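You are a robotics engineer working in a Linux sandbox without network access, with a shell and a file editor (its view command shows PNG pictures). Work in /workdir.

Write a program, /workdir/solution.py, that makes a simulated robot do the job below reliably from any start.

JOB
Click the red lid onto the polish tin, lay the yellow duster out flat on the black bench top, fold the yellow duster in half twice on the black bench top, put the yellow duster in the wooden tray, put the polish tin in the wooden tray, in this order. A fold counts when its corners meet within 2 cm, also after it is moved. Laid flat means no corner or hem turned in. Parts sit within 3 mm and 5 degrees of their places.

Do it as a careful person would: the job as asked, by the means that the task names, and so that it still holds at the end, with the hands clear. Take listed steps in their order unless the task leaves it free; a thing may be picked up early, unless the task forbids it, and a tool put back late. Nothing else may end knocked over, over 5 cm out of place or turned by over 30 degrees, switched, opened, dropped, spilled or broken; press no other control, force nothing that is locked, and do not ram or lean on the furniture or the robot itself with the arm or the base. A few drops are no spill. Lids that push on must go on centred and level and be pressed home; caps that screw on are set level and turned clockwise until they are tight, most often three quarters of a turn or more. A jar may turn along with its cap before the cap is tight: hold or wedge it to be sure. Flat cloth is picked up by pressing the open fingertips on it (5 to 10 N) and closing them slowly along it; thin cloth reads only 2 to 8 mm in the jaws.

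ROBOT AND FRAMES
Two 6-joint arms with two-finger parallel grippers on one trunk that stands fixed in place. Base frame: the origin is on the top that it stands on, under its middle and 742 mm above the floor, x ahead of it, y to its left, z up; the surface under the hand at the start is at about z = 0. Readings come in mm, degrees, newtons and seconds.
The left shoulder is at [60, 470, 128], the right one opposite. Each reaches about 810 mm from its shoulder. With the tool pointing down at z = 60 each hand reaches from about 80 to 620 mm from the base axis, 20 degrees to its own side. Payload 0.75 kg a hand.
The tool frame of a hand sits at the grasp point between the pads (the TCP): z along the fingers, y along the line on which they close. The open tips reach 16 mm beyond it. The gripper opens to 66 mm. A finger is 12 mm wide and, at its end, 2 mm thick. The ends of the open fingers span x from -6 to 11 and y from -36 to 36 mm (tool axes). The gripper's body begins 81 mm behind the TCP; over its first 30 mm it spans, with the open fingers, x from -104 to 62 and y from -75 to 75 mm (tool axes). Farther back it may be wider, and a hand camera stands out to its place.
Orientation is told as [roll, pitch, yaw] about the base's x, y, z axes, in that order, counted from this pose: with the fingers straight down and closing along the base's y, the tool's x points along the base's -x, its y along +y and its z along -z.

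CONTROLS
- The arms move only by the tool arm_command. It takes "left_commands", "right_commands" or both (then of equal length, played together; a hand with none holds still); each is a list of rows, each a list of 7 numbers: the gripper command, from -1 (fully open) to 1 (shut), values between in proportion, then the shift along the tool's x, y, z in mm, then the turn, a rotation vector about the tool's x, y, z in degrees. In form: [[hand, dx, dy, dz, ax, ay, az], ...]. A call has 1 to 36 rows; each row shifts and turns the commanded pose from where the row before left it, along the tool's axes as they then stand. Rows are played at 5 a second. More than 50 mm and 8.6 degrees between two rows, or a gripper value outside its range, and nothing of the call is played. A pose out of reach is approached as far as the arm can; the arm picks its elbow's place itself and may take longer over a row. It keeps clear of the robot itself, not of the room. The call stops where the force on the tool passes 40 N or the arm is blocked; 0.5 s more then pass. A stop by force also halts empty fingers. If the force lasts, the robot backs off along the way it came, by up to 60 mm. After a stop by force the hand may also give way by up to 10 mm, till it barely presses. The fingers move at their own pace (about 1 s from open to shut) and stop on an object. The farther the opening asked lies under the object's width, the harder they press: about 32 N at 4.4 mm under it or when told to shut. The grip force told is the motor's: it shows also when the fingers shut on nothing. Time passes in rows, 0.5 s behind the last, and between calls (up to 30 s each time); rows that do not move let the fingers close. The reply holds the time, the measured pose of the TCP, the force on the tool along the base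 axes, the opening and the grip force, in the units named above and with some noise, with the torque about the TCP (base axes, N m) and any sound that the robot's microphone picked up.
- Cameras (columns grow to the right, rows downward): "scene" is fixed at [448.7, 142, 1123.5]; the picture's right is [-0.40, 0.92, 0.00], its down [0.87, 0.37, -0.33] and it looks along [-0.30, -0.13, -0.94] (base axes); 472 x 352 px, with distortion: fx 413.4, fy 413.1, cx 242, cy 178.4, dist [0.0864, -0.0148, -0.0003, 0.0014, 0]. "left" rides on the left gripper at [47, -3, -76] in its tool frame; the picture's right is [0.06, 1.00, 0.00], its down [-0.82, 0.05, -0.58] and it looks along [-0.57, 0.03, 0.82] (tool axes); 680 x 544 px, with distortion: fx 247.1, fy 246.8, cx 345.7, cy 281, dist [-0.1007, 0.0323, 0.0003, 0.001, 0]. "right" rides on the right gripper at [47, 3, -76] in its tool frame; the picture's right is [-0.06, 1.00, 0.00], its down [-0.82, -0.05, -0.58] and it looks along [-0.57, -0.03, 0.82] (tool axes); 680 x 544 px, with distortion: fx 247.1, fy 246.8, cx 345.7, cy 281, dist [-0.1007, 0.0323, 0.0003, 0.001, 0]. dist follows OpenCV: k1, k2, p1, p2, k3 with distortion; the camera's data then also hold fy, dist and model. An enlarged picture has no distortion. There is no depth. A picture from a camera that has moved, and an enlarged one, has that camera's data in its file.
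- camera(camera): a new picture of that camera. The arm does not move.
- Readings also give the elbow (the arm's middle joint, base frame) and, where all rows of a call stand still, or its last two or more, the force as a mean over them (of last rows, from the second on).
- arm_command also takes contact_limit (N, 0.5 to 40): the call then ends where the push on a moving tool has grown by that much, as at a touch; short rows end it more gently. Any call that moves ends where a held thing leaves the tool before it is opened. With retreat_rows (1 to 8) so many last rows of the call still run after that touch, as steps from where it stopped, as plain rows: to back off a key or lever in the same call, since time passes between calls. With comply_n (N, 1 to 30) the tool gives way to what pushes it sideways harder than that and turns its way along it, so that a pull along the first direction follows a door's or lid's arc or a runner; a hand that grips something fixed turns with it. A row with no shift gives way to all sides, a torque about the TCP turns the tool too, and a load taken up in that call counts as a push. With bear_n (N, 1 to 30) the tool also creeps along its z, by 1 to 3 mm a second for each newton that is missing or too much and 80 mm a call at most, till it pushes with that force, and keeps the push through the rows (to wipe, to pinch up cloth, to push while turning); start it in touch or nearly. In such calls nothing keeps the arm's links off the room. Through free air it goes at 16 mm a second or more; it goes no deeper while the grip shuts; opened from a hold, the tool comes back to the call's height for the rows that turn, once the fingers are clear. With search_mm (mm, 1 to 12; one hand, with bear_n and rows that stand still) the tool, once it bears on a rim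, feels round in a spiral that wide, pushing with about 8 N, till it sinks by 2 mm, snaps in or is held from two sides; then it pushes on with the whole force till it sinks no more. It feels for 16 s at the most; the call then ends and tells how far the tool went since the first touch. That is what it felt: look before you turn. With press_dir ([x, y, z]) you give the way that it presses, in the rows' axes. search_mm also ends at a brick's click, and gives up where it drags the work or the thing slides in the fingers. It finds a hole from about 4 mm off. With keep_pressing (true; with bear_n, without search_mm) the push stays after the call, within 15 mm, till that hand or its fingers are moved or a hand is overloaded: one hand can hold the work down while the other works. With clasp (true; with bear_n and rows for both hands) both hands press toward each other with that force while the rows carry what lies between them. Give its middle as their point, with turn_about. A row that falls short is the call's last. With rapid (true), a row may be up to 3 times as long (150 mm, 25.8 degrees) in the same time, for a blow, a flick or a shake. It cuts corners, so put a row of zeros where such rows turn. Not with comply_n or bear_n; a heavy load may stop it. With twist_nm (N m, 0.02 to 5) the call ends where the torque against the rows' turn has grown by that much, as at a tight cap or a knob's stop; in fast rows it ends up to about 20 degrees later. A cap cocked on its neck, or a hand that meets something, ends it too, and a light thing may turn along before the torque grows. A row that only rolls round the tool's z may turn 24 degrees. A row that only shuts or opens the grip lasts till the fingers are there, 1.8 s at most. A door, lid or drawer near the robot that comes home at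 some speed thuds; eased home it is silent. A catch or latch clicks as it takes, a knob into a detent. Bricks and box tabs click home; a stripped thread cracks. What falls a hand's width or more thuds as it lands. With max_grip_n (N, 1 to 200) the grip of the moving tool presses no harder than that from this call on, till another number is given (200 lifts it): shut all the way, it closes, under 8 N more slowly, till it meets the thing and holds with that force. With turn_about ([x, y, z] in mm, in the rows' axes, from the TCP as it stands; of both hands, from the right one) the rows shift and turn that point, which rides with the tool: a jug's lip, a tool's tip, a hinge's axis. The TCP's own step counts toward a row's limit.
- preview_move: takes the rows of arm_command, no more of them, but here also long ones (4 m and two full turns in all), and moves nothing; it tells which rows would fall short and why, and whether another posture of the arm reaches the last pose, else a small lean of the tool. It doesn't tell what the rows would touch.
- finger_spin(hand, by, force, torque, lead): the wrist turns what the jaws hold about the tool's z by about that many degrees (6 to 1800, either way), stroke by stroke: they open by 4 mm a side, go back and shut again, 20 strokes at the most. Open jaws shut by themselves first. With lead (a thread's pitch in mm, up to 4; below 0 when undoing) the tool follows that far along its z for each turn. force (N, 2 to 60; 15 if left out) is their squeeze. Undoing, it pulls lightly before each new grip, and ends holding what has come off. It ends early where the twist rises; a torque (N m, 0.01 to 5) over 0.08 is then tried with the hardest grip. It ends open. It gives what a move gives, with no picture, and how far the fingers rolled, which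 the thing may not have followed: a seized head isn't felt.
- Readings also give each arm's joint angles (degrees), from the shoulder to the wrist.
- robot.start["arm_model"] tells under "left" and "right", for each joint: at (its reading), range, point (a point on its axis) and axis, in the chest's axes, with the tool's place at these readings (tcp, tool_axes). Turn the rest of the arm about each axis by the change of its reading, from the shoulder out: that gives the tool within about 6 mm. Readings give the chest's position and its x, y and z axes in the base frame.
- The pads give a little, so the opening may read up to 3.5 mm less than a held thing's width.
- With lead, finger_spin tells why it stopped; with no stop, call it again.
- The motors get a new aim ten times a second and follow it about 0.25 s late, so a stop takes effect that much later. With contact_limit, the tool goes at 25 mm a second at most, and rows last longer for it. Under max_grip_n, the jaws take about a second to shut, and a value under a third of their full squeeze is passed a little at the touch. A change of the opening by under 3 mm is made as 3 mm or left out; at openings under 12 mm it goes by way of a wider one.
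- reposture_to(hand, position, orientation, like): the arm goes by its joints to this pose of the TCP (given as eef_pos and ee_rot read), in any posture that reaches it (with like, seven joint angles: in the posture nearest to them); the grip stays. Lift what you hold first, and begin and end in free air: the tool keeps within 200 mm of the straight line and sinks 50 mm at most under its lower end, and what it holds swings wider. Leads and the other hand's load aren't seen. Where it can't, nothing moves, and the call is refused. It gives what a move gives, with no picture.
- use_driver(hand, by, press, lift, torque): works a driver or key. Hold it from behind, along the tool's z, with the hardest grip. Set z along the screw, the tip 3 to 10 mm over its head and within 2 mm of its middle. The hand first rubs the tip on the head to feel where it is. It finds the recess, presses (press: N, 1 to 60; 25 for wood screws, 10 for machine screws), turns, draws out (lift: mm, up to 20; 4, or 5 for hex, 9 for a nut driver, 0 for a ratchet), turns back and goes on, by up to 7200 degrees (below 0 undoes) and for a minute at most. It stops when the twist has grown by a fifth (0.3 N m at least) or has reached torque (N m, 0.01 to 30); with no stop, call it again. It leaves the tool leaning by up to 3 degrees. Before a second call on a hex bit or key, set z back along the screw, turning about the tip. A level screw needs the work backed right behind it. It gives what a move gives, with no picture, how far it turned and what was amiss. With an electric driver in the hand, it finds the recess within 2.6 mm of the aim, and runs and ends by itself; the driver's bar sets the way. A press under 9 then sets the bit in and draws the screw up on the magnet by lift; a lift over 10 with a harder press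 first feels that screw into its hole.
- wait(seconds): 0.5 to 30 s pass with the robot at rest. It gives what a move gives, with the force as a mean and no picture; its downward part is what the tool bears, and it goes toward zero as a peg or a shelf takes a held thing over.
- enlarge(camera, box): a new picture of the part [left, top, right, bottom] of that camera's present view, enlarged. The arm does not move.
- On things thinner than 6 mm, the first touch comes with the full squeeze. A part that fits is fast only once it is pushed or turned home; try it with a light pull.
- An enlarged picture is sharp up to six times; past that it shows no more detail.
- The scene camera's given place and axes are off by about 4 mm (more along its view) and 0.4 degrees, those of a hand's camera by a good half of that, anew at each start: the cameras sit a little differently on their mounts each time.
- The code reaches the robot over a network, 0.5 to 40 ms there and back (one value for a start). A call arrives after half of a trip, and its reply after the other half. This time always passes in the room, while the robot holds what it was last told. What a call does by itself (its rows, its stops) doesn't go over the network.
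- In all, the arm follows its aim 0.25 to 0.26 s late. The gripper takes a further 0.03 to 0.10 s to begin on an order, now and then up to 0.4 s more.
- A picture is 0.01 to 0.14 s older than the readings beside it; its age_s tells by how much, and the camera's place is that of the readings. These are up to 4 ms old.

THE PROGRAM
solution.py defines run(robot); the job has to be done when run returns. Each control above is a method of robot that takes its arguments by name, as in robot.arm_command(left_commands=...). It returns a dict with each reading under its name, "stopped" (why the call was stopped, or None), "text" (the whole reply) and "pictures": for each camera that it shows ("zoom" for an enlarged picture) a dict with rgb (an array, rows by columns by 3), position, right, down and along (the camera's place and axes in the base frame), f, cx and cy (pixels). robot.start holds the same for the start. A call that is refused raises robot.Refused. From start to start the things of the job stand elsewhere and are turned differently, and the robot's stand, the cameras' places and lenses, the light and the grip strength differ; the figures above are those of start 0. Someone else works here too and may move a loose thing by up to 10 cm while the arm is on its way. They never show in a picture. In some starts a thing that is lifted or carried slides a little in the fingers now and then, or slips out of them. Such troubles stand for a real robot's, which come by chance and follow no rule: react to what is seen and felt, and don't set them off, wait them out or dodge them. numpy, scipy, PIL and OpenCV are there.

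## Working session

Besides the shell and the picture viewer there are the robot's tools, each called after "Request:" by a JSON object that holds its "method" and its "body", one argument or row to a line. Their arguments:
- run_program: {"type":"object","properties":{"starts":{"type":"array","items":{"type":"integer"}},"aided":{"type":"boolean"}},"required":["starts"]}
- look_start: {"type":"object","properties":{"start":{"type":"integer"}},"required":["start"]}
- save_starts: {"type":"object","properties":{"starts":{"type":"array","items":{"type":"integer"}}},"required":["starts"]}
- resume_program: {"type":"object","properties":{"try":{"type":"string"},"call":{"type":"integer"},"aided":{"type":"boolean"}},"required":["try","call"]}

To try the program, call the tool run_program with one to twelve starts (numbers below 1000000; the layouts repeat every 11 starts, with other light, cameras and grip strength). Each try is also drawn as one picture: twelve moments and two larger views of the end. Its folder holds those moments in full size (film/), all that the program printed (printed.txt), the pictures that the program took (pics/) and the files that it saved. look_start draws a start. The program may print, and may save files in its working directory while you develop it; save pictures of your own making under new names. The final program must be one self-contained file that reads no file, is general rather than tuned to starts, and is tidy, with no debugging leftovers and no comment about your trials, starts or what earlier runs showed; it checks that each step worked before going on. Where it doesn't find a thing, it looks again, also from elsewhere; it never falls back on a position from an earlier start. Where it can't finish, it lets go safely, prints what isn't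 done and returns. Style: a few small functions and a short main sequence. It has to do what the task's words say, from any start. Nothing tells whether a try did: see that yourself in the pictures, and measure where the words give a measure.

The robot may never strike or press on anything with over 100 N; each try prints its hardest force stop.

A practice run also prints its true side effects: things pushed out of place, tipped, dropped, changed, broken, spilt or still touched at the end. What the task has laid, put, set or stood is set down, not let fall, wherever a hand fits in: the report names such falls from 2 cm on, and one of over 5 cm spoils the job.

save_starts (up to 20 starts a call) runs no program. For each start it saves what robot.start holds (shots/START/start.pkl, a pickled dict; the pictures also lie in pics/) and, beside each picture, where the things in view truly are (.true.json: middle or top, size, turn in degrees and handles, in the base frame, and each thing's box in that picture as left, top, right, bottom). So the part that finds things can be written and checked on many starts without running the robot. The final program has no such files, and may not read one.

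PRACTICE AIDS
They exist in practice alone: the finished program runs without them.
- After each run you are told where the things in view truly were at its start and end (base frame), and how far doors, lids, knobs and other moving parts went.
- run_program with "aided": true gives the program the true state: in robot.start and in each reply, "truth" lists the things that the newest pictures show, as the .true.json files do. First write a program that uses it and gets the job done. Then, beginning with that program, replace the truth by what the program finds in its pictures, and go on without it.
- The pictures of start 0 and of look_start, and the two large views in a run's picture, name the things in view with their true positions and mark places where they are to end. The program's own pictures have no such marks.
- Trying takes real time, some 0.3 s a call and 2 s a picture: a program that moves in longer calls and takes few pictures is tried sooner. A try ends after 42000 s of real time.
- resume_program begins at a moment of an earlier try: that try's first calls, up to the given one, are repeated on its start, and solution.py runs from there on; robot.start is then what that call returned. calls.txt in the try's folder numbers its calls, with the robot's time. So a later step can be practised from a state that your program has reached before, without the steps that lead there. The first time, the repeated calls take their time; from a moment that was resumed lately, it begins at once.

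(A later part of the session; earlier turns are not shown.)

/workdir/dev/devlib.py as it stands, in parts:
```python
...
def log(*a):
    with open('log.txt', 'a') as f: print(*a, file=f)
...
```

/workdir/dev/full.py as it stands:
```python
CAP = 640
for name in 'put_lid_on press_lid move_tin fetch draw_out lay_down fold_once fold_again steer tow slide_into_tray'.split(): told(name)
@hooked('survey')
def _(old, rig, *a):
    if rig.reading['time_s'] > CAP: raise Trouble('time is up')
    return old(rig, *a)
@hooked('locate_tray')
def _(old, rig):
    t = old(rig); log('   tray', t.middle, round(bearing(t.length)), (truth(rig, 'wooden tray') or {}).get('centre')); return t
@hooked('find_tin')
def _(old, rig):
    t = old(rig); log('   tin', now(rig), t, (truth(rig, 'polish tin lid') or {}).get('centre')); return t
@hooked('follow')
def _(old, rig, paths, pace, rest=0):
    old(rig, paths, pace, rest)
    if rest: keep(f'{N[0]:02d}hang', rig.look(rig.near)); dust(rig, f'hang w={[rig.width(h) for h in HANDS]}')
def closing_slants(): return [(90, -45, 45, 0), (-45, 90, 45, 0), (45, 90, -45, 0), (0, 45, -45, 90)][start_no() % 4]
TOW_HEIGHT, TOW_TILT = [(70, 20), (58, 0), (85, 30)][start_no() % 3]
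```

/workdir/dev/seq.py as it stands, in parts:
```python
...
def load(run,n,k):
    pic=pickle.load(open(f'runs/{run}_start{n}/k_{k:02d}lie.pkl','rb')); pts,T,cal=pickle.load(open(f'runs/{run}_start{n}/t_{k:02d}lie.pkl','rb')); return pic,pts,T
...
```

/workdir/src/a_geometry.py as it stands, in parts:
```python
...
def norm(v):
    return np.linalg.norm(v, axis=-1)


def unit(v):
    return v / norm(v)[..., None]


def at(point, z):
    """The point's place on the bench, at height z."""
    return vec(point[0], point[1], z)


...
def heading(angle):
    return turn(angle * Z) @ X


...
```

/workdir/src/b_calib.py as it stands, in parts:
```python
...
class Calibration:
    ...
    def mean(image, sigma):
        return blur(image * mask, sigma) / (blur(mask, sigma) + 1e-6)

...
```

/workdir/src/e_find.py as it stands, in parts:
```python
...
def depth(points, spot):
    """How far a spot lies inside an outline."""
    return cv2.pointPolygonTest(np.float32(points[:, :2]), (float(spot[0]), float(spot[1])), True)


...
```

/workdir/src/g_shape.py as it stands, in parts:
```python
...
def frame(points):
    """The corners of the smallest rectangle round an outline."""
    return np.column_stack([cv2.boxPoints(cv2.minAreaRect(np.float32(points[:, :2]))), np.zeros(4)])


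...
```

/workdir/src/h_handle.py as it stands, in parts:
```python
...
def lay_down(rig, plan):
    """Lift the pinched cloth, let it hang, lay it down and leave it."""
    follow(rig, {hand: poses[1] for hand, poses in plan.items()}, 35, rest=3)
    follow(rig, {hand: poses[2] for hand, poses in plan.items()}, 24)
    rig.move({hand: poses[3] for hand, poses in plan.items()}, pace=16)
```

View /workdir/v/a.png

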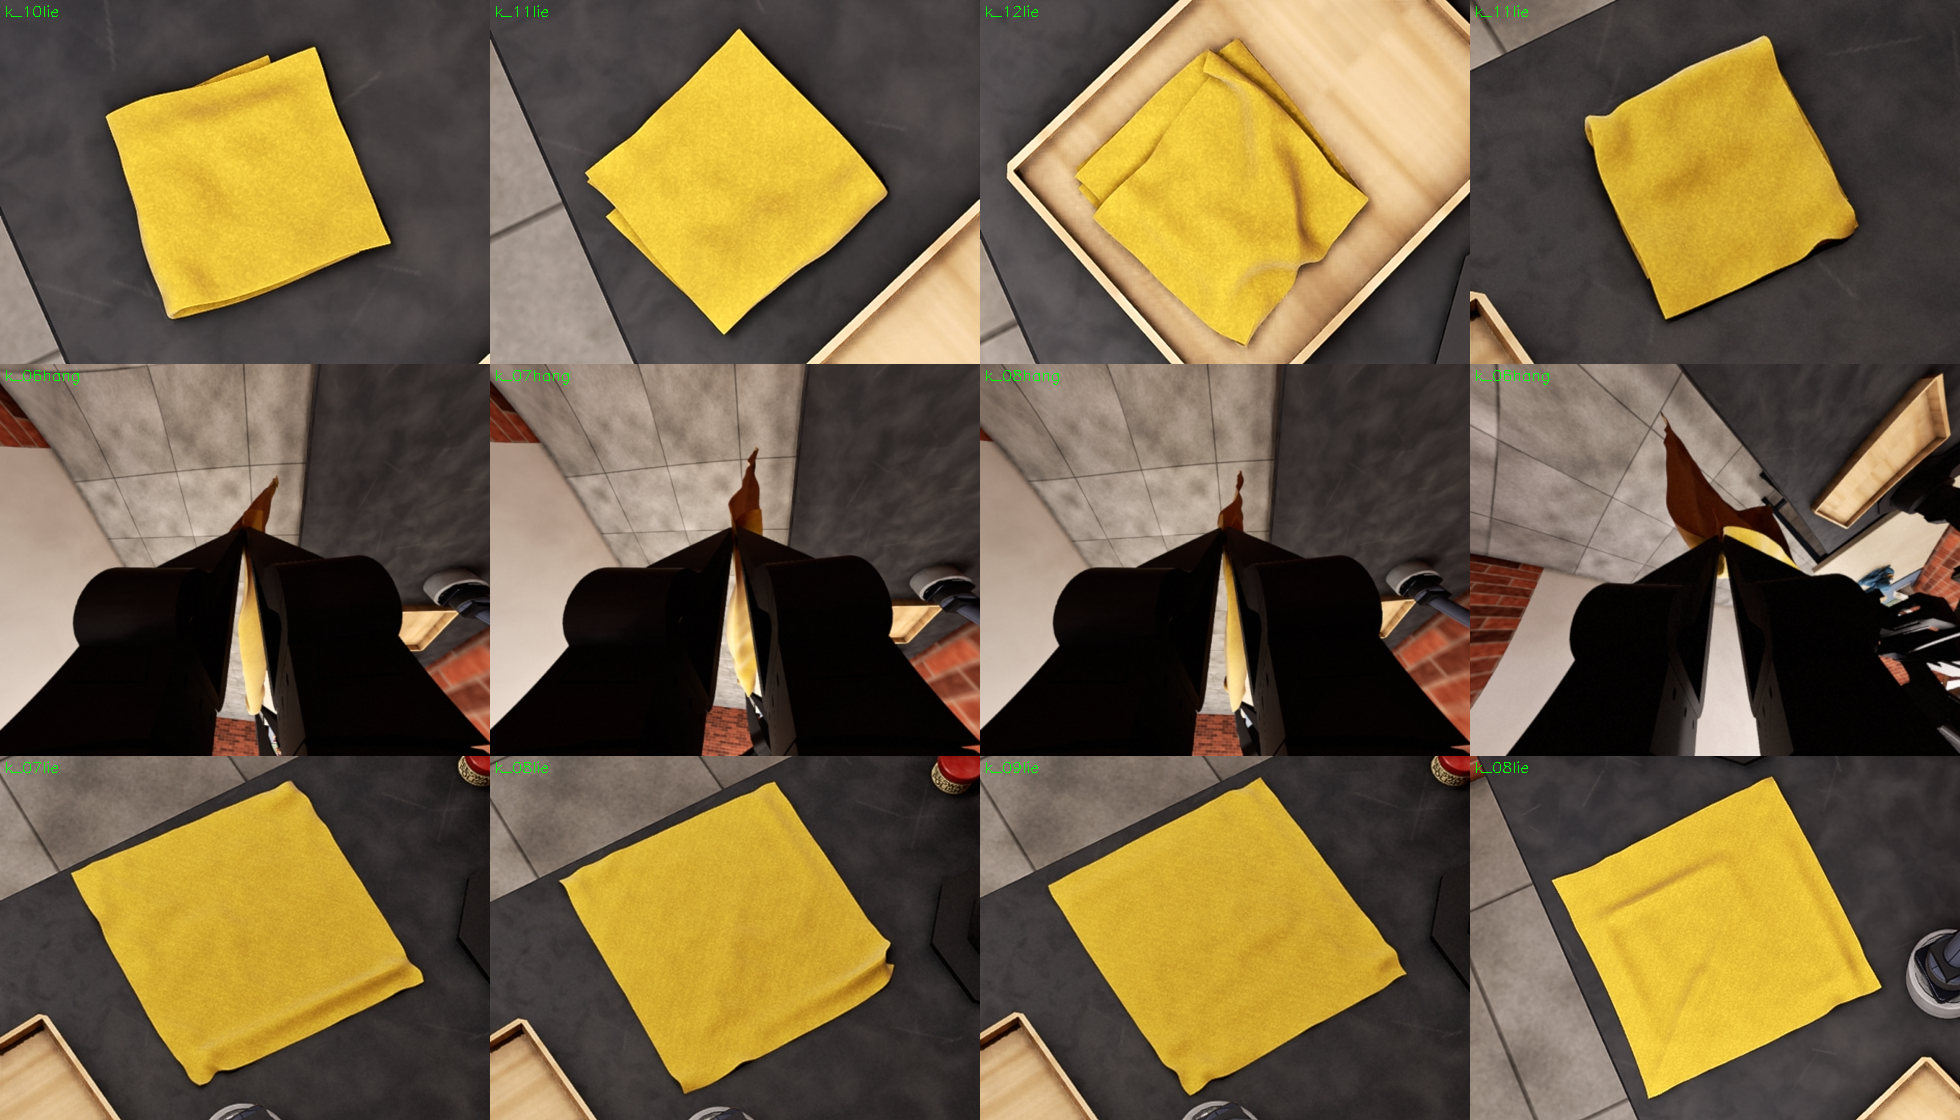

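```bash
cd /workdir; cat > dev/o9.py <<'E'
import sys,glob,re,collections
sys.path.insert(0,'dev'); from seq import *
np.set_printoptions(precision=2,suppress=True,linewidth=200)
def deficits(pts,C):
    """per corner: how far it lies inside the frame's nearest corner"""
    fr=frame(pts); return norm(C[:,None,:2]-fr[None,:,:2]).min(1)
out=collections.defaultdict(list); tails=collections.defaultdict(list)
for d in sorted(glob.glob(f'runs/{sys.argv[1]}_start*')):
    n=d.split('start')[1]; s=open(d+'/log.txt').read()
    for m in re.finditer(r'LIE (\d+) [^\n]*\n   pinch t=\d+ \((\d+), (\d+), \d+\) True ([^\n]*)\n> lay_down[^\n]*\n   duster hang w=\[([\d.]+), ([\d.]+)\] (\[\[.*?\]\])',s):
        k=int(m.group(1)); pts,T,cal=pickle.load(open(f'{d}/t_{k:02d}lie.pkl','rb'))
        try: pts2,T2,_=pickle.load(open(f'{d}/t_{k+1:02d}lie.pkl','rb'))
        except FileNotFoundError: continue
        if T is None or T2 is None: continue
        C,C2=np.array(T['own_corners']),np.array(T2['own_corners']); H=np.array(eval(m.group(7))); way='-x' if H[:,0].mean()>250 else '+x'
        g=re.findall(r'(\w+) at \[ *([-\d.]+) +([-\d.]+) *\] closing ([-\d]+) lean (\d+) w=([\d.]+)',m.group(4)); P=np.array([(float(x[1]),float(x[2]),0) for x in g])
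        idx=[norm(C-p).argmin() for p in P]; clean=[norm(pts-at(C[i],0)).min()<9 and norm(C[i]-p)<48 for i,p in zip(idx,P)]
        if (idx[0]-idx[1])%2==0 or not all(clean) or norm(P[0]-P[1])<225: continue
        if min(float(m.group(5)),float(m.group(6)))<0.6: print('lost',n,k); continue
        D=deficits(pts2,C2); line=unit(P[1]-P[0]); inw=np.cross(Z,line); inw*=np.sign(inw@(pts.mean(0)-P[0]))
        txt=[]
        for j,(i,x) in enumerate(zip(idx,g)):
            c=heading(float(x[3])); a,b=c@inw,c@line*(1,-1)[j]; ty='0' if abs(a)>0.92 else '90' if abs(b)>0.92 else 'diag' if a*b>0 else 'across'
            deep=depth(pts2,C2[i]); out[ty].append((deep,C2[i][2],D[i])); txt.append(f'{ty}:{deep:.0f}/{C2[i][2]:.0f}')
        t=[i for i in range(4) if i not in idx]; tails[way].append((max(depth(pts2,C2[i]) for i in t),T2['lies_open'],T['lies_open']))
        print(n,k,way,txt,'tail',[f'{depth(pts2,C2[i]):.0f}/{C2[i][2]:.0f}' for i in t],T['lies_open'],'->',T2['lies_open'],'hang z',np.sort(H[:,2]).tolist())
for ty,v in out.items(): v=np.array(v); print(ty,len(v),'turned in',np.mean(v[:,0]>6),'high',np.mean(v[:,1]>8))
for w,v in tails.items(): v=np.array(v); print(w,len(v),'tail turned in',np.mean(v[:,0]>6),'open',v[:,1].mean(),np.median(v[:,1]),'from',v[:,2].mean())
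E
python3 dev/o9.py 035
```

```text
0 10 +x ['90:-5/1', '90:-8/1'] tail ['-3/4', '13/18'] 0.91 -> 0.87 hang z [49, 70, 306, 328]
10 5 -x ['0:-4/1', 'diag:-9/1'] tail ['-6/1', '3/4'] 0.58 -> 0.97 hang z [30, 66, 282, 307]
10 7 +x ['90:2/4', 'diag:25/1'] tail ['-8/1', '-4/1'] 0.96 -> 0.93 hang z [32, 71, 286, 308]
10 9 -x ['diag:-5/1', 'diag:-8/1'] tail ['3/1', '-4/1'] 0.95 -> 0.97 hang z [24, 51, 288, 292]
10 11 -x ['0:-5/1', 'diag:-7/1'] tail ['3/1', '-2/7'] 0.97 -> 0.97 hang z [55, 58, 289, 291]
10 15 -x ['diag:-5/1', 'diag:-7/1'] tail ['4/11', '-3/1'] 0.89 -> 0.97 hang z [47, 64, 295, 305]
10 17 +x ['diag:4/3', 'diag:-4/2'] tail ['-5/4', '-8/3'] 0.98 -> 0.96 hang z [26, 51, 295, 304]
16 8 +x ['90:-1/5', '90:-8/1'] tail ['40/1', '-6/4'] 0.87 -> 0.93 hang z [65, 67, 313, 313]
16 17 +x ['90:-0/1', '90:-9/1'] tail ['37/3', '-6/1'] 0.83 -> 0.79 hang z [61, 83, 293, 312]
2 10 +x ['90:-4/3', 'diag:-3/1'] tail ['-3/8', '-3/1'] 0.9 -> 0.97 hang z [48, 79, 297, 332]
2 12 -x ['0:-3/1', 'diag:-3/1'] tail ['-0/8', '-4/1'] 0.98 -> 0.94 hang z [50, 57, 289, 291]
2 14 -x ['0:-34/-87', 'diag:-2/1'] tail ['2/-78', '-13/1'] 0.96 -> 0.22 hang z [15, 26, 267, 273]
3 6 -x ['0:-4/9', '0:1/4'] tail ['-6/1', '-2/1'] 0.9 -> 0.97 hang z [44, 47, 285, 292]
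3 7 -x ['0:-5/1', '0:1/1'] tail ['-10/1', '2/4'] 0.97 -> 0.98 hang z [38, 41, 294, 303]
3 16 -x ['0:-3/2', '0:11/27'] tail ['51/11', '-5/1'] 0.66 -> 0.72 hang z [36, 94, 272, 321]
3 17 +x ['0:-6/2', '0:-1/1'] tail ['-5/12', '2/1'] 0.72 -> 0.87 hang z [33, 52, 300, 301]
3 18 -x ['0:-10/1', '0:5/5'] tail ['-8/1', '-0/1'] 0.87 -> 0.87 hang z [53, 56, 282, 304]
3 19 +x ['0:-8/1', '0:29/1'] tail ['-4/14', '2/1'] 0.87 -> 0.97 hang z [19, 23, 279, 295]
4 6 +x ['90:11/1', '90:-3/1'] tail ['0/7', '-3/2'] 0.64 -> 0.91 hang z [58, 60, 308, 334]
4 8 +x ['90:3/1', '90:-3/1'] tail ['2/11', '2/4'] 0.91 -> 0.79 hang z [53, 65, 318, 322]
4 9 -x ['0:22/1', '90:1/9'] tail ['-2/4', '-3/1'] 0.79 -> 0.83 hang z [77, 103, 280, 313]
4 10 +x ['90:-3/2', '90:-3/1'] tail ['-0/6', '8/9'] 0.83 -> 0.87 hang z [67, 86, 318, 332]
4 11 +x ['0:30/2', '90:-6/1'] tail ['-0/7', '-1/1'] 0.87 -> 0.87 hang z [44, 95, 278, 330]
4 13 +x ['90:-1/1', '90:-5/9'] tail ['-1/1', '6/1'] 0.97 -> 0.94 hang z [58, 60, 307, 328]
4 15 +x ['90:-2/5', '90:-4/7'] tail ['6/1', '-2/1'] 0.97 -> 0.91 hang z [80, 86, 312, 328]
4 17 -x ['diag:1/1', '90:-2/1'] tail ['-3/7', '-3/1'] 0.92 -> 0.94 hang z [68, 69, 281, 309]
4 18 +x ['90:-2/1', '90:-6/1'] tail ['-1/1', '-3/1'] 0.94 -> 0.94 hang z [29, 87, 308, 328]
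5 5 +x ['across:-2/5', 'across:-6/1'] tail ['0/9', '4/1'] 0.87 -> 0.95 hang z [67, 70, 293, 324]
5 6 -x ['across:0/6', 'across:-6/1'] tail ['-1/6', '-6/1'] 0.95 -> 0.96 hang z [48, 66, 297, 312]
5 7 +x ['across:-2/6', 'across:-6/1'] tail ['0/7', '-4/1'] 0.96 -> 0.95 hang z [21, 67, 305, 321]
6 9 -x ['90:-1/1', 'diag:-2/1'] tail ['-1/7', '-3/1'] 0.62 -> 0.91 hang z [61, 62, 286, 310]
6 10 +x ['90:-3/1', 'diag:-3/1'] tail ['-2/1', '26/1'] 0.91 -> 0.96 hang z [34, 43, 296, 328]
6 15 -x ['diag:-1/5', '90:-3/1'] tail ['-2/1', '-3/1'] 0.93 -> 0.97 hang z [68, 79, 290, 308]
6 16 +x ['90:-2/2', 'diag:-3/1'] tail ['-4/4', '-2/4'] 0.97 -> 0.96 hang z [45, 60, 296, 322]
6 18 -x ['0:-1/1', 'diag:-1/4'] tail ['-4/1', '-2/2'] 0.98 -> 0.97 hang z [36, 67, 292, 297]
6 20 -x ['90:-1/1', 'diag:-3/1'] tail ['-3/1', '-1/5'] 0.96 -> 0.94 hang z [40, 63, 296, 311]
7 7 +x ['0:6/21', '0:-1/1'] tail ['2/13', '-2/6'] 0.67 -> 0.88 hang z [35, 61, 299, 308]
7 9 -x ['0:-1/1', '0:-4/4'] tail ['1/6', '3/21'] 0.94 -> 0.96 hang z [8, 66, 289, 290]
7 10 +x ['0:1/5', '0:7/12'] tail ['-5/2', '-2/11'] 0.96 -> 0.93 hang z [39, 42, 266, 310]
8 5 +x ['0:-7/4', '90:-3/4'] tail ['-2/8', '-2/1'] 0.5 -> 0.8 hang z [36, 93, 282, 292]
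8 6 -x ['diag:-3/1', '90:-0/1'] tail ['-5/2', '-7/1'] 0.8 -> 0.97 hang z [38, 47, 292, 329]
8 9 +x ['90:-8/1', '90:-4/3'] tail ['21/1', '-1/7'] 0.96 -> 0.84 hang z [59, 62, 309, 315]
8 10 -x ['0:10/1', '90:1/1'] tail ['-5/1', '-7/1'] 0.84 -> 0.94 hang z [53, 87, 293, 317]
9 12 +x ['90:-5/13', 'across:-2/14'] tail ['-2/1', '-5/1'] 0.93 -> 0.88 hang z [31, 42, 278, 302]
9 13 -x ['diag:-5/1', 'across:-0/10'] tail ['-2/1', '-4/9'] 0.88 -> 0.96 hang z [34, 80, 288, 318]
9 14 +x ['across:-2/20', 'across:-2/6'] tail ['-1/6', '-3/11'] 0.96 -> 0.88 hang z [28, 58, 320, 326]
9 15 -x ['across:-4/2', 'across:-2/10'] tail ['-2/1', '-2/16'] 0.88 -> 0.95 hang z [28, 78, 307, 312]
9 17 +x ['across:0/33', 'across:8/1'] tail ['-1/7', '-5/1'] 0.94 -> 0.88 hang z [44, 70, 261, 319]
90 34 turned in 0.029411764705882353 high 0.08823529411764706
0 27 turned in 0.25925925925925924 high 0.14814814814814814
diag 21 turned in 0.047619047619047616 high 0.0
across 14 turned in 0.07142857142857142 high 0.35714285714285715
+x 26 tail turned in 0.2692307692307692 open 0.9011538461538462 0.91 from 0.8769230769230769
-x 22 tail turned in 0.045454545454545456 open 0.9036363636363636 0.96 from 0.8736363636363634
```

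```bash
cd /workdir; ls; wc -l src/*.py dev/devlib.py dev/full.py; cat src/a_geometry.py src/c_rig.py
```

```text
__pycache__
build.sh
dev
old
pics
runs
shots
solution.py
src
start0
v
  240 src/a_geometry.py
  124 src/b_calib.py
  140 src/c_rig.py
   63 src/d_setup.py
   96 src/e_find.py
  156 src/f_tin.py
  105 src/g_shape.py
  133 src/h_handle.py
  107 src/i_flatten.py
   73 src/j_fold.py
   93 src/k_tray.py
   39 src/l_main.py
   60 dev/devlib.py
   18 dev/full.py
 1447 total
"""Close the polish tin, lay the duster out, fold it twice and put both in the tray.

Lengths are in mm, angles in degrees and places in the base frame, with the bench top at z = 0.
A pose is a pair (point, rotation matrix) of a hand's tool.
"""
from collections import namedtuple

import cv2
import numpy as np
from scipy.ndimage import gaussian_filter1d, maximum_filter1d
from scipy.optimize import least_squares
from scipy.spatial.transform import Rotation

HANDS = ("left", "right")
SHOULDER = {"left": np.array([60.0, 470, 128]), "right": np.array([60.0, -470, 128])}
UPPER_ARM, FOREARM, TOOL = np.array([60.0, 0, 300]), np.array([0.0, 0, 300]), 200.0
JOINT_LOW, JOINT_HIGH = (-165, -95, 36, -165, -95, -160), (165, 66, 168, 165, 118, 160)
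X, Y, Z = np.eye(3)
FINGERS_DOWN = np.diag([-1.0, 1, -1])
FLANGE = np.array([[0.0, 0, 1], [0, 1, 0], [-1, 0, 0]])
TIP = 16.0  # the fingertips reach this far beyond the tool point
WIDEST = 66.0
BODY = np.array([(x, y, z) for x in (-104, -62, -20, 20, 62) for y in (-75, -38, 0, 38, 75) for z in (-81, -130)], float)


class Trouble(Exception):
    """A step cannot be finished."""


# ---------------------------------------------------------------- geometry

def vec(*values):
    return np.array(values, float)


def norm(v):
    return np.linalg.norm(v, axis=-1)


def unit(v):
    return v / norm(v)[..., None]


def at(point, z):
    """The point's place on the bench, at height z."""
    return vec(point[0], point[1], z)


def turn(rotation_vector):
    return cv2.Rodrigues(np.radians(np.asarray(rotation_vector, float)))[0]


def turn_between(a, b):
    """Rotation vector from orientation a to b, in the axes of a."""
    return Rotation.from_matrix(a.T @ b).as_rotvec(degrees=True)


def bearing(v):
    return np.degrees(np.arctan2(v[1], v[0]))


def heading(angle):
    return turn(angle * Z) @ X


def wrap(angle):
    return (angle + 180) % 360 - 180


def aim(yaw, tilt=0.0, toward=None):
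    """Fingers down with the camera looking along `yaw`, then leaned to point `toward` a bearing."""
    toward = yaw if toward is None else toward
    return turn(-tilt * heading(toward + 90)) @ turn(yaw * Z) @ FINGERS_DOWN


def outward(hand, point):
    return bearing(at(point, 0) - SHOULDER[hand])


def other(hand):
    return "left" if hand == "right" else "right"


def forward(hand, q):
    """Tool pose for the six joint angles."""
    waist = turn(q[0] * Z)
    fore = waist @ turn((q[1] + q[2]) * Y)
    wrist = SHOULDER[hand] + waist @ turn(q[1] * Y) @ UPPER_ARM + fore @ FOREARM
    rot = fore @ turn(-90 * Y) @ turn(q[3] * X) @ turn(q[4] * Y) @ turn(q[5] * X) @ FLANGE
    return wrist + TOOL * rot[:, 2], rot


def inverse(hand, point, rot, roll=0.0):
    """Joint angles for a tool pose, in the wrist posture whose forearm roll is nearest to `roll`."""
    wrist = point - TOOL * rot[:, 2] - SHOULDER[hand]
    reach, upper, lower = norm(wrist[:2]), norm(UPPER_ARM), norm(FOREARM)
    spread = (upper ** 2 + wrist @ wrist - lower ** 2) / (2 * upper * norm(wrist))
    lean = np.arctan2(reach, wrist[2]) - np.arccos(np.clip(spread, -1, 1))
    fore = np.degrees(np.arctan2(reach - upper * np.sin(lean), wrist[2] - upper * np.cos(lean)))
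    shoulder = np.degrees(lean - np.arctan2(UPPER_ARM[0], UPPER_ARM[2]))
    w = (turn(bearing(wrist) * Z) @ turn((fore - 90) * Y)).T @ rot @ FLANGE.T
    a, c = np.degrees(np.arctan2(w[1, 0], -w[2, 0])), np.degrees(np.arctan2(w[0, 1], w[0, 2]))
    b = np.degrees(np.arccos(np.clip(w[0, 0], -1, 1)))
    if abs(wrap(a - roll)) > 90:
        a, b, c = wrap(a + 180), -b, wrap(c + 180)
    return vec(bearing(wrist), shoulder, fore - shoulder, a, b, c)


def reachable(hand, point, rot):
    q = inverse(hand, point, rot)
    return bool(np.all(q > JOINT_LOW) and np.all(q < JOINT_HIGH))


def fingertips(pose):
    return pose[0] + TIP * pose[1][:, 2]


def tipped(tip, rot):
    return tip - TIP * rot[:, 2], rot


def touching(spot, rot):
    """The pose in which the lowest part of the fingertips is at a spot."""
    lean = at(rot[:, 2], 0)
    return tipped(spot + 18 * lean + 12 * norm(lean) * Z, rot)


def backed(pose, way):
    return pose[0] - way * pose[1][:, 2], pose[1]


def raised(pose, way):
    return pose[0] + way * Z, pose[1]


def has_room(point, rot, fence=None):
    """Whether the gripper's body is clear of the leaning trunk, and in front of a plane (point, normal) if one is given."""
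    body = point + BODY @ rot.T
    clear = norm(body[:, :2] + np.outer(0.24 * (body[:, 2] - 50), X[:2])).min() > 32
    return clear and (fence is None or ((body - fence[0]) @ fence[1]).min() > 5)


def reaching(hand, spot, yaw, towards=(), leans=range(0, 80, 4), fence=None, tilt=np.zeros(3)):
    """The pose that touches a spot, leaned toward one of the bearings no more than the arm needs; None if there is none."""
    for lean in leans:
        for toward in (towards or [outward(hand, spot)])[:None if lean else 1]:
            pose = touching(spot, turn(tilt) @ aim(yaw, lean, toward))
            if has_room(*pose, fence) and reachable(hand, *pose):
                return pose
    return None


# ---------------------------------------------------------------- pictures

def lens(picture):
    matrix = np.array([[picture["f"], 0, picture["cx"]], [0, picture.get("fy", picture["f"]), picture["cy"]], [0, 0, 1]])
    return matrix, np.asarray(picture.get("dist", np.zeros(5)), float)


def camera_axes(picture):
    return np.column_stack([picture["right"], picture["down"], picture["along"]])


def placed(picture, position, axes):
    return {**picture, "position": position, "right": axes[:, 0], "down": axes[:, 1], "along": axes[:, 2]}


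def project(picture, points):
    """Pixels of points; those beside or behind the camera fall far outside the picture."""
    local = (np.reshape(points, (-1, 3)) - picture["position"]) @ camera_axes(picture)
    matrix, (k1, k2, p1, p2, k3) = lens(picture)
    ahead = local[:, 2] > 0.4 * norm(local)
    x, y = (local[:, :2] / np.where(ahead, local[:, 2], 1)[:, None]).T
    r2 = x * x + y * y
    k = 1 + r2 * (k1 + r2 * (k2 + r2 * k3))
    bent = np.column_stack([x * k + 2 * p1 * x * y + p2 * (r2 + 2 * x * x), y * k + p1 * (r2 + 2 * y * y) + 2 * p2 * x * y])
    return np.where(ahead[:, None], bent * matrix.diagonal()[:2] + matrix[:2, 2], -1e4)


def rays(picture, pixels):
    pixels = np.reshape(pixels, (-1, 1, 2)).astype(float)
    flat = cv2.undistortPointsIter(pixels, *lens(picture), None, None, (3, 40, 1e-6))[:, 0]
    return unit(np.column_stack([flat, np.ones(len(flat))]) @ camera_axes(picture).T)


def on_level(picture, pixels, z=0.0):
    """Where the pixels' rays meet the level plane at height z."""
    ways = rays(picture, pixels)
    return picture["position"] + ways * ((z - picture["position"][2]) / np.minimum(ways[:, 2:], -1e-3))


class Map:
    """A square grid on the bench, into which pictures are drawn as seen from straight above."""

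    def __init__(self, middle, half, step):
        self.origin, self.step = np.asarray(middle[:2]) - half, step
        self.size = int(2 * half / step)
        self.places = self.place(np.stack(np.meshgrid(range(self.size), range(self.size)), -1))

    def place(self, cells, z=0.0):
        flat = self.origin + np.asarray(cells, float) * self.step
        return np.concatenate([flat, np.full_like(flat[..., :1], z)], -1)

    def cell(self, points):
        return (np.asarray(points)[..., :2] - self.origin) / self.step

    def draw(self, picture, *layers, z=0.0):
        pixels = project(picture, self.places + z * Z).reshape(self.size, self.size, 2).astype(np.float32)
        return [cv2.remap(layer, pixels, None, cv2.INTER_LINEAR) for layer in layers]


def blur(image, sigma):
    return cv2.GaussianBlur(np.asarray(image, np.float32), (0, 0), sigma)


def disc(radius):
    return cv2.getStructuringElement(cv2.MORPH_ELLIPSE, (2 * int(radius) + 1,) * 2)


def patches(mask, least=1):
    """The connected parts of a mask with at least so many pixels, the largest first."""
    count, labels, stats, _ = cv2.connectedComponentsWithStats(mask.astype(np.uint8))
    return [labels == i for i in sorted(range(1, count), key=lambda i: -stats[i, 4]) if stats[i, 4] >= least]


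def outline(mask):
    contours = cv2.findContours(mask.astype(np.uint8), cv2.RETR_EXTERNAL, cv2.CHAIN_APPROX_NONE)[0]
    return max(contours, key=len)[:, 0].astype(float)


def past_fingers(picture):
    """Mask of the pixels that the open fingers leave free; all of them for the scene camera."""
    height, width = picture["rgb"].shape[:2]
    if picture["camera"] == "scene":
        return np.ones((height, width), np.uint8)
    rim = [(-1.8, -1.6), (1.8, -1.6), (1.8, -0.12), (1.1, -0.1), (0.3, -0.31), (0.24, -0.08), (0.55, 0.82), (0.68, 1.3),
           (-0.68, 1.3), (-0.57, 0.82), (-0.24, -0.08), (-0.29, -0.31), (-1.15, -0.14), (-1.8, -0.15)]
    matrix = lens(picture)[0]
    return cv2.fillPoly(np.zeros((height, width), np.uint8), [np.int32(rim * matrix.diagonal()[:2] + matrix[:2, 2])], 1)


# ---------------------------------------------------------------- the robot

def row(a, b, opening):
    """The row of an arm command that leads from pose a to pose b."""
    return [round(float(v), 4) for v in (1 - 2 * opening / WIDEST, *a[1].T @ (b[0] - a[0]), *turn_between(a[1], b[1]))]


class Rig:
    """The two arms and three cameras, moved and read in true coordinates."""

    PLAY = vec(0.33, 0.46, 0.42, 0.15, 0.12, 0.25)  # how far friction keeps each joint behind its command

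    def __init__(self, robot):
        self.robot, self.reading, self.calibration = robot, dict(robot.start), Calibration()
        self.command, self.heard = {hand: self.joints(hand) for hand in HANDS}, ""
        self.opening = {hand: WIDEST if self.width(hand) > 60 else 0.0 for hand in HANDS}
        self.scene = self.tagged("scene", robot.start["pictures"].get("scene") or robot.camera(camera="scene")["pictures"]["scene"])

    def read_pose(self, hand):
        rot = Rotation.from_euler("xyz", self.reading[hand + "_ee_rot"], degrees=True).as_matrix() @ FINGERS_DOWN
        return vec(*self.reading[hand + "_eef_pos"]), rot

    def joints(self, hand):
        roll = self.reading[hand + "_joint angles"][4] * (-1 if hand == "left" else 1)
        return inverse(hand, *self.read_pose(hand), roll)

    def pose(self, hand):
        return self.calibration.true_pose(hand, self.joints(hand))

    def width(self, hand):
        return self.reading[hand + "_gripper_width"]

    def tagged(self, camera, picture):
        point, rot = (np.zeros(3), np.eye(3)) if camera == "scene" else self.read_pose(camera)
        mount = rot.T @ (picture["position"] - point), rot.T @ camera_axes(picture)
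        joints = None if camera == "scene" else self.joints(camera)
        return self.calibration.correct({**picture, "camera": camera, "mount": mount, "joints": joints})

    def look(self, camera):
        reply = self.robot.camera(camera=camera)
        self.reading.update(reply)
        picture = self.tagged(camera, reply["pictures"][camera])
        if camera == "scene":
            self.scene = picture
        return picture

    def look_at(self, middle, half):
        """The scene camera's enlarged picture of a square of the bench."""
        scene = self.calibration.correct(self.scene)
        pixels = project(scene, [middle + half * heading(angle) for angle in range(0, 360, 45)])
        size = vec(*scene["rgb"].shape[1::-1])
        low = np.clip(pixels.min(0), 0, size - 24)
        box = [int(v) for v in (*low, *np.clip(pixels.max(0), low + 24, size))]
        return self.tagged("scene", self.robot.enlarge(camera="scene", box=box)["pictures"]["zoom"])

    def play(self, tracks, rest=0, **options):
        """Send each hand along its track of (joint angles, opening), one entry a row. True if nothing stopped it."""
        rows, ends = {}, {}
        for hand, track in tracks.items():
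            before, rows[hand] = self.joints(hand), []
            lag, pose = self.command[hand] - before, forward(hand, self.command[hand])
            for q, opening in track:
                lag, before = np.clip(lag + 5 * wrap(q - before), -self.PLAY, self.PLAY), q
                last, pose = pose, forward(hand, q + lag)
                rows[hand].append(row(last, pose, opening))
            rows[hand] += [row(pose, pose, track[-1][1])] * rest
            ends[hand], self.opening[hand] = before + lag, track[-1][1]
        finished = self.send(rows, **options)
        for hand in tracks:
            lag = np.clip(wrap(ends[hand] - self.joints(hand)), -self.PLAY, self.PLAY)
            self.command[hand] = self.joints(hand) + lag * finished
        return finished

    def send(self, rows, **options):
        steps = np.concatenate(list(rows.values()))
        if norm(steps[:, 1:4]).max() > 49.5 or norm(steps[:, 4:]).max() > 8.5:
            options["rapid"] = True
        for first in range(0, len(next(iter(rows.values()))), 36):
            self.reading.update(self.robot.arm_command(**{hand + "_commands": r[first:first + 36] for hand, r in rows.items()}, **options))
            self.heard += " ".join(line for line in self.reading["text"].splitlines() if line.startswith("heard"))
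            if self.reading["stopped"]:
                return False
        return True

    def move(self, paths, pace=45.0, ease=False, rest=0, **options):
        """Move hands together in straight lines through their poses, at `pace` mm a row. A third entry sets the opening."""
        now = {hand: (*self.pose(hand), self.opening[hand]) for hand in paths}
        tracks = {hand: [(self.joints(hand), None)] for hand in paths}
        for goals in zip(*paths.values()):
            goals = {hand: (*goal, now[hand][2])[:3] for hand, goal in zip(paths, goals)}
            twist = {hand: turn_between(now[hand][1], goals[hand][1]) for hand in paths}
            length = max(max(norm(goals[hand][0] - now[hand][0]) / pace, norm(twist[hand]) / max(pace / 4, 6)) for hand in paths)
            shares = np.linspace(0, 1, int(np.ceil(length * (1.3 if ease else 1) + 1e-6)) + 1)[1:]
            for share in shares - np.sin(2 * np.pi * shares) / 10 if ease else shares:
                for hand, (point, rot, _) in now.items():
                    pose = point + share * (goals[hand][0] - point), rot @ turn(share * twist[hand])
                    tracks[hand].append((self.calibration.joints_for(hand, *pose, tracks[hand][-1][0][3]), goals[hand][2]))
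            now = goals
        return self.play({hand: track[1:] for hand, track in tracks.items()}, rest, **options)

    def swing(self, goals, pace=70.0, rest=0):
        """Move hands together to their poses by turning each joint evenly, for long ways through free air."""
        starts = {hand: self.joints(hand) for hand in goals}
        ends = {hand: self.calibration.joints_for(hand, *goal[:2]) for hand, goal in goals.items()}
        length = 1.0
        for hand in goals:
            poses = [forward(hand, q) for q in np.linspace(starts[hand], ends[hand], 9)]
            for (a, rot_a), (b, rot_b) in zip(poses, poses[1:]):
                length = max(length, 8 * norm(b - a) / pace, 32 * norm(turn_between(rot_a, rot_b)) / pace)
        shares = np.linspace(0, 1, int(np.ceil(length)) + 2)[1:]
        shares -= np.sin(2 * np.pi * shares) / 16
        return self.play({hand: [(starts[hand] + share * (ends[hand] - starts[hand]), (*goal, self.opening[hand])[2]) for share in shares]
                          for hand, goal in goals.items()}, rest)

    def settle(self, goals, within=2.0, tries=3):
        """Correct the hands' poses till they are within so many mm of their goals. True if they are."""
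        for left in range(tries, -1, -1):
            off = {hand: [goal] for hand, goal in goals.items() if norm(self.pose(hand)[0] - goal[0]) > within}
            if not off or not left:
                return not off
            self.move(off)

    def nudge(self, paths, **options):
        """Move hands by the steps between their poses, one a row: for hands that press on something and lag their command."""
        rows = {}
        for hand, path in paths.items():
            read = [forward(hand, self.calibration.joints_for(hand, *pose, self.joints(hand)[3])) for pose in path]
            rows[hand] = [row(a, b, self.opening[hand]) for a, b in zip(read, read[1:])]
        self.send(rows, **options)
        self.command.update({hand: self.joints(hand) for hand in paths})

    def grip(self, hands, opening, rows=1, **options):
        """Set the fingers' opening and stand still for so many rows."""
        self.opening.update({hand: opening for hand in hands})
        self.send({hand: [[1 - 2 * opening / WIDEST] + [0] * 6] * rows for hand in hands}, **options)

    def lift(self, hands, way=24):
        """Take hands that have been pressing straight up."""
        self.nudge({hand: [raised(self.pose(hand), z) for z in np.linspace(0, way, 4)] for hand in hands})
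```

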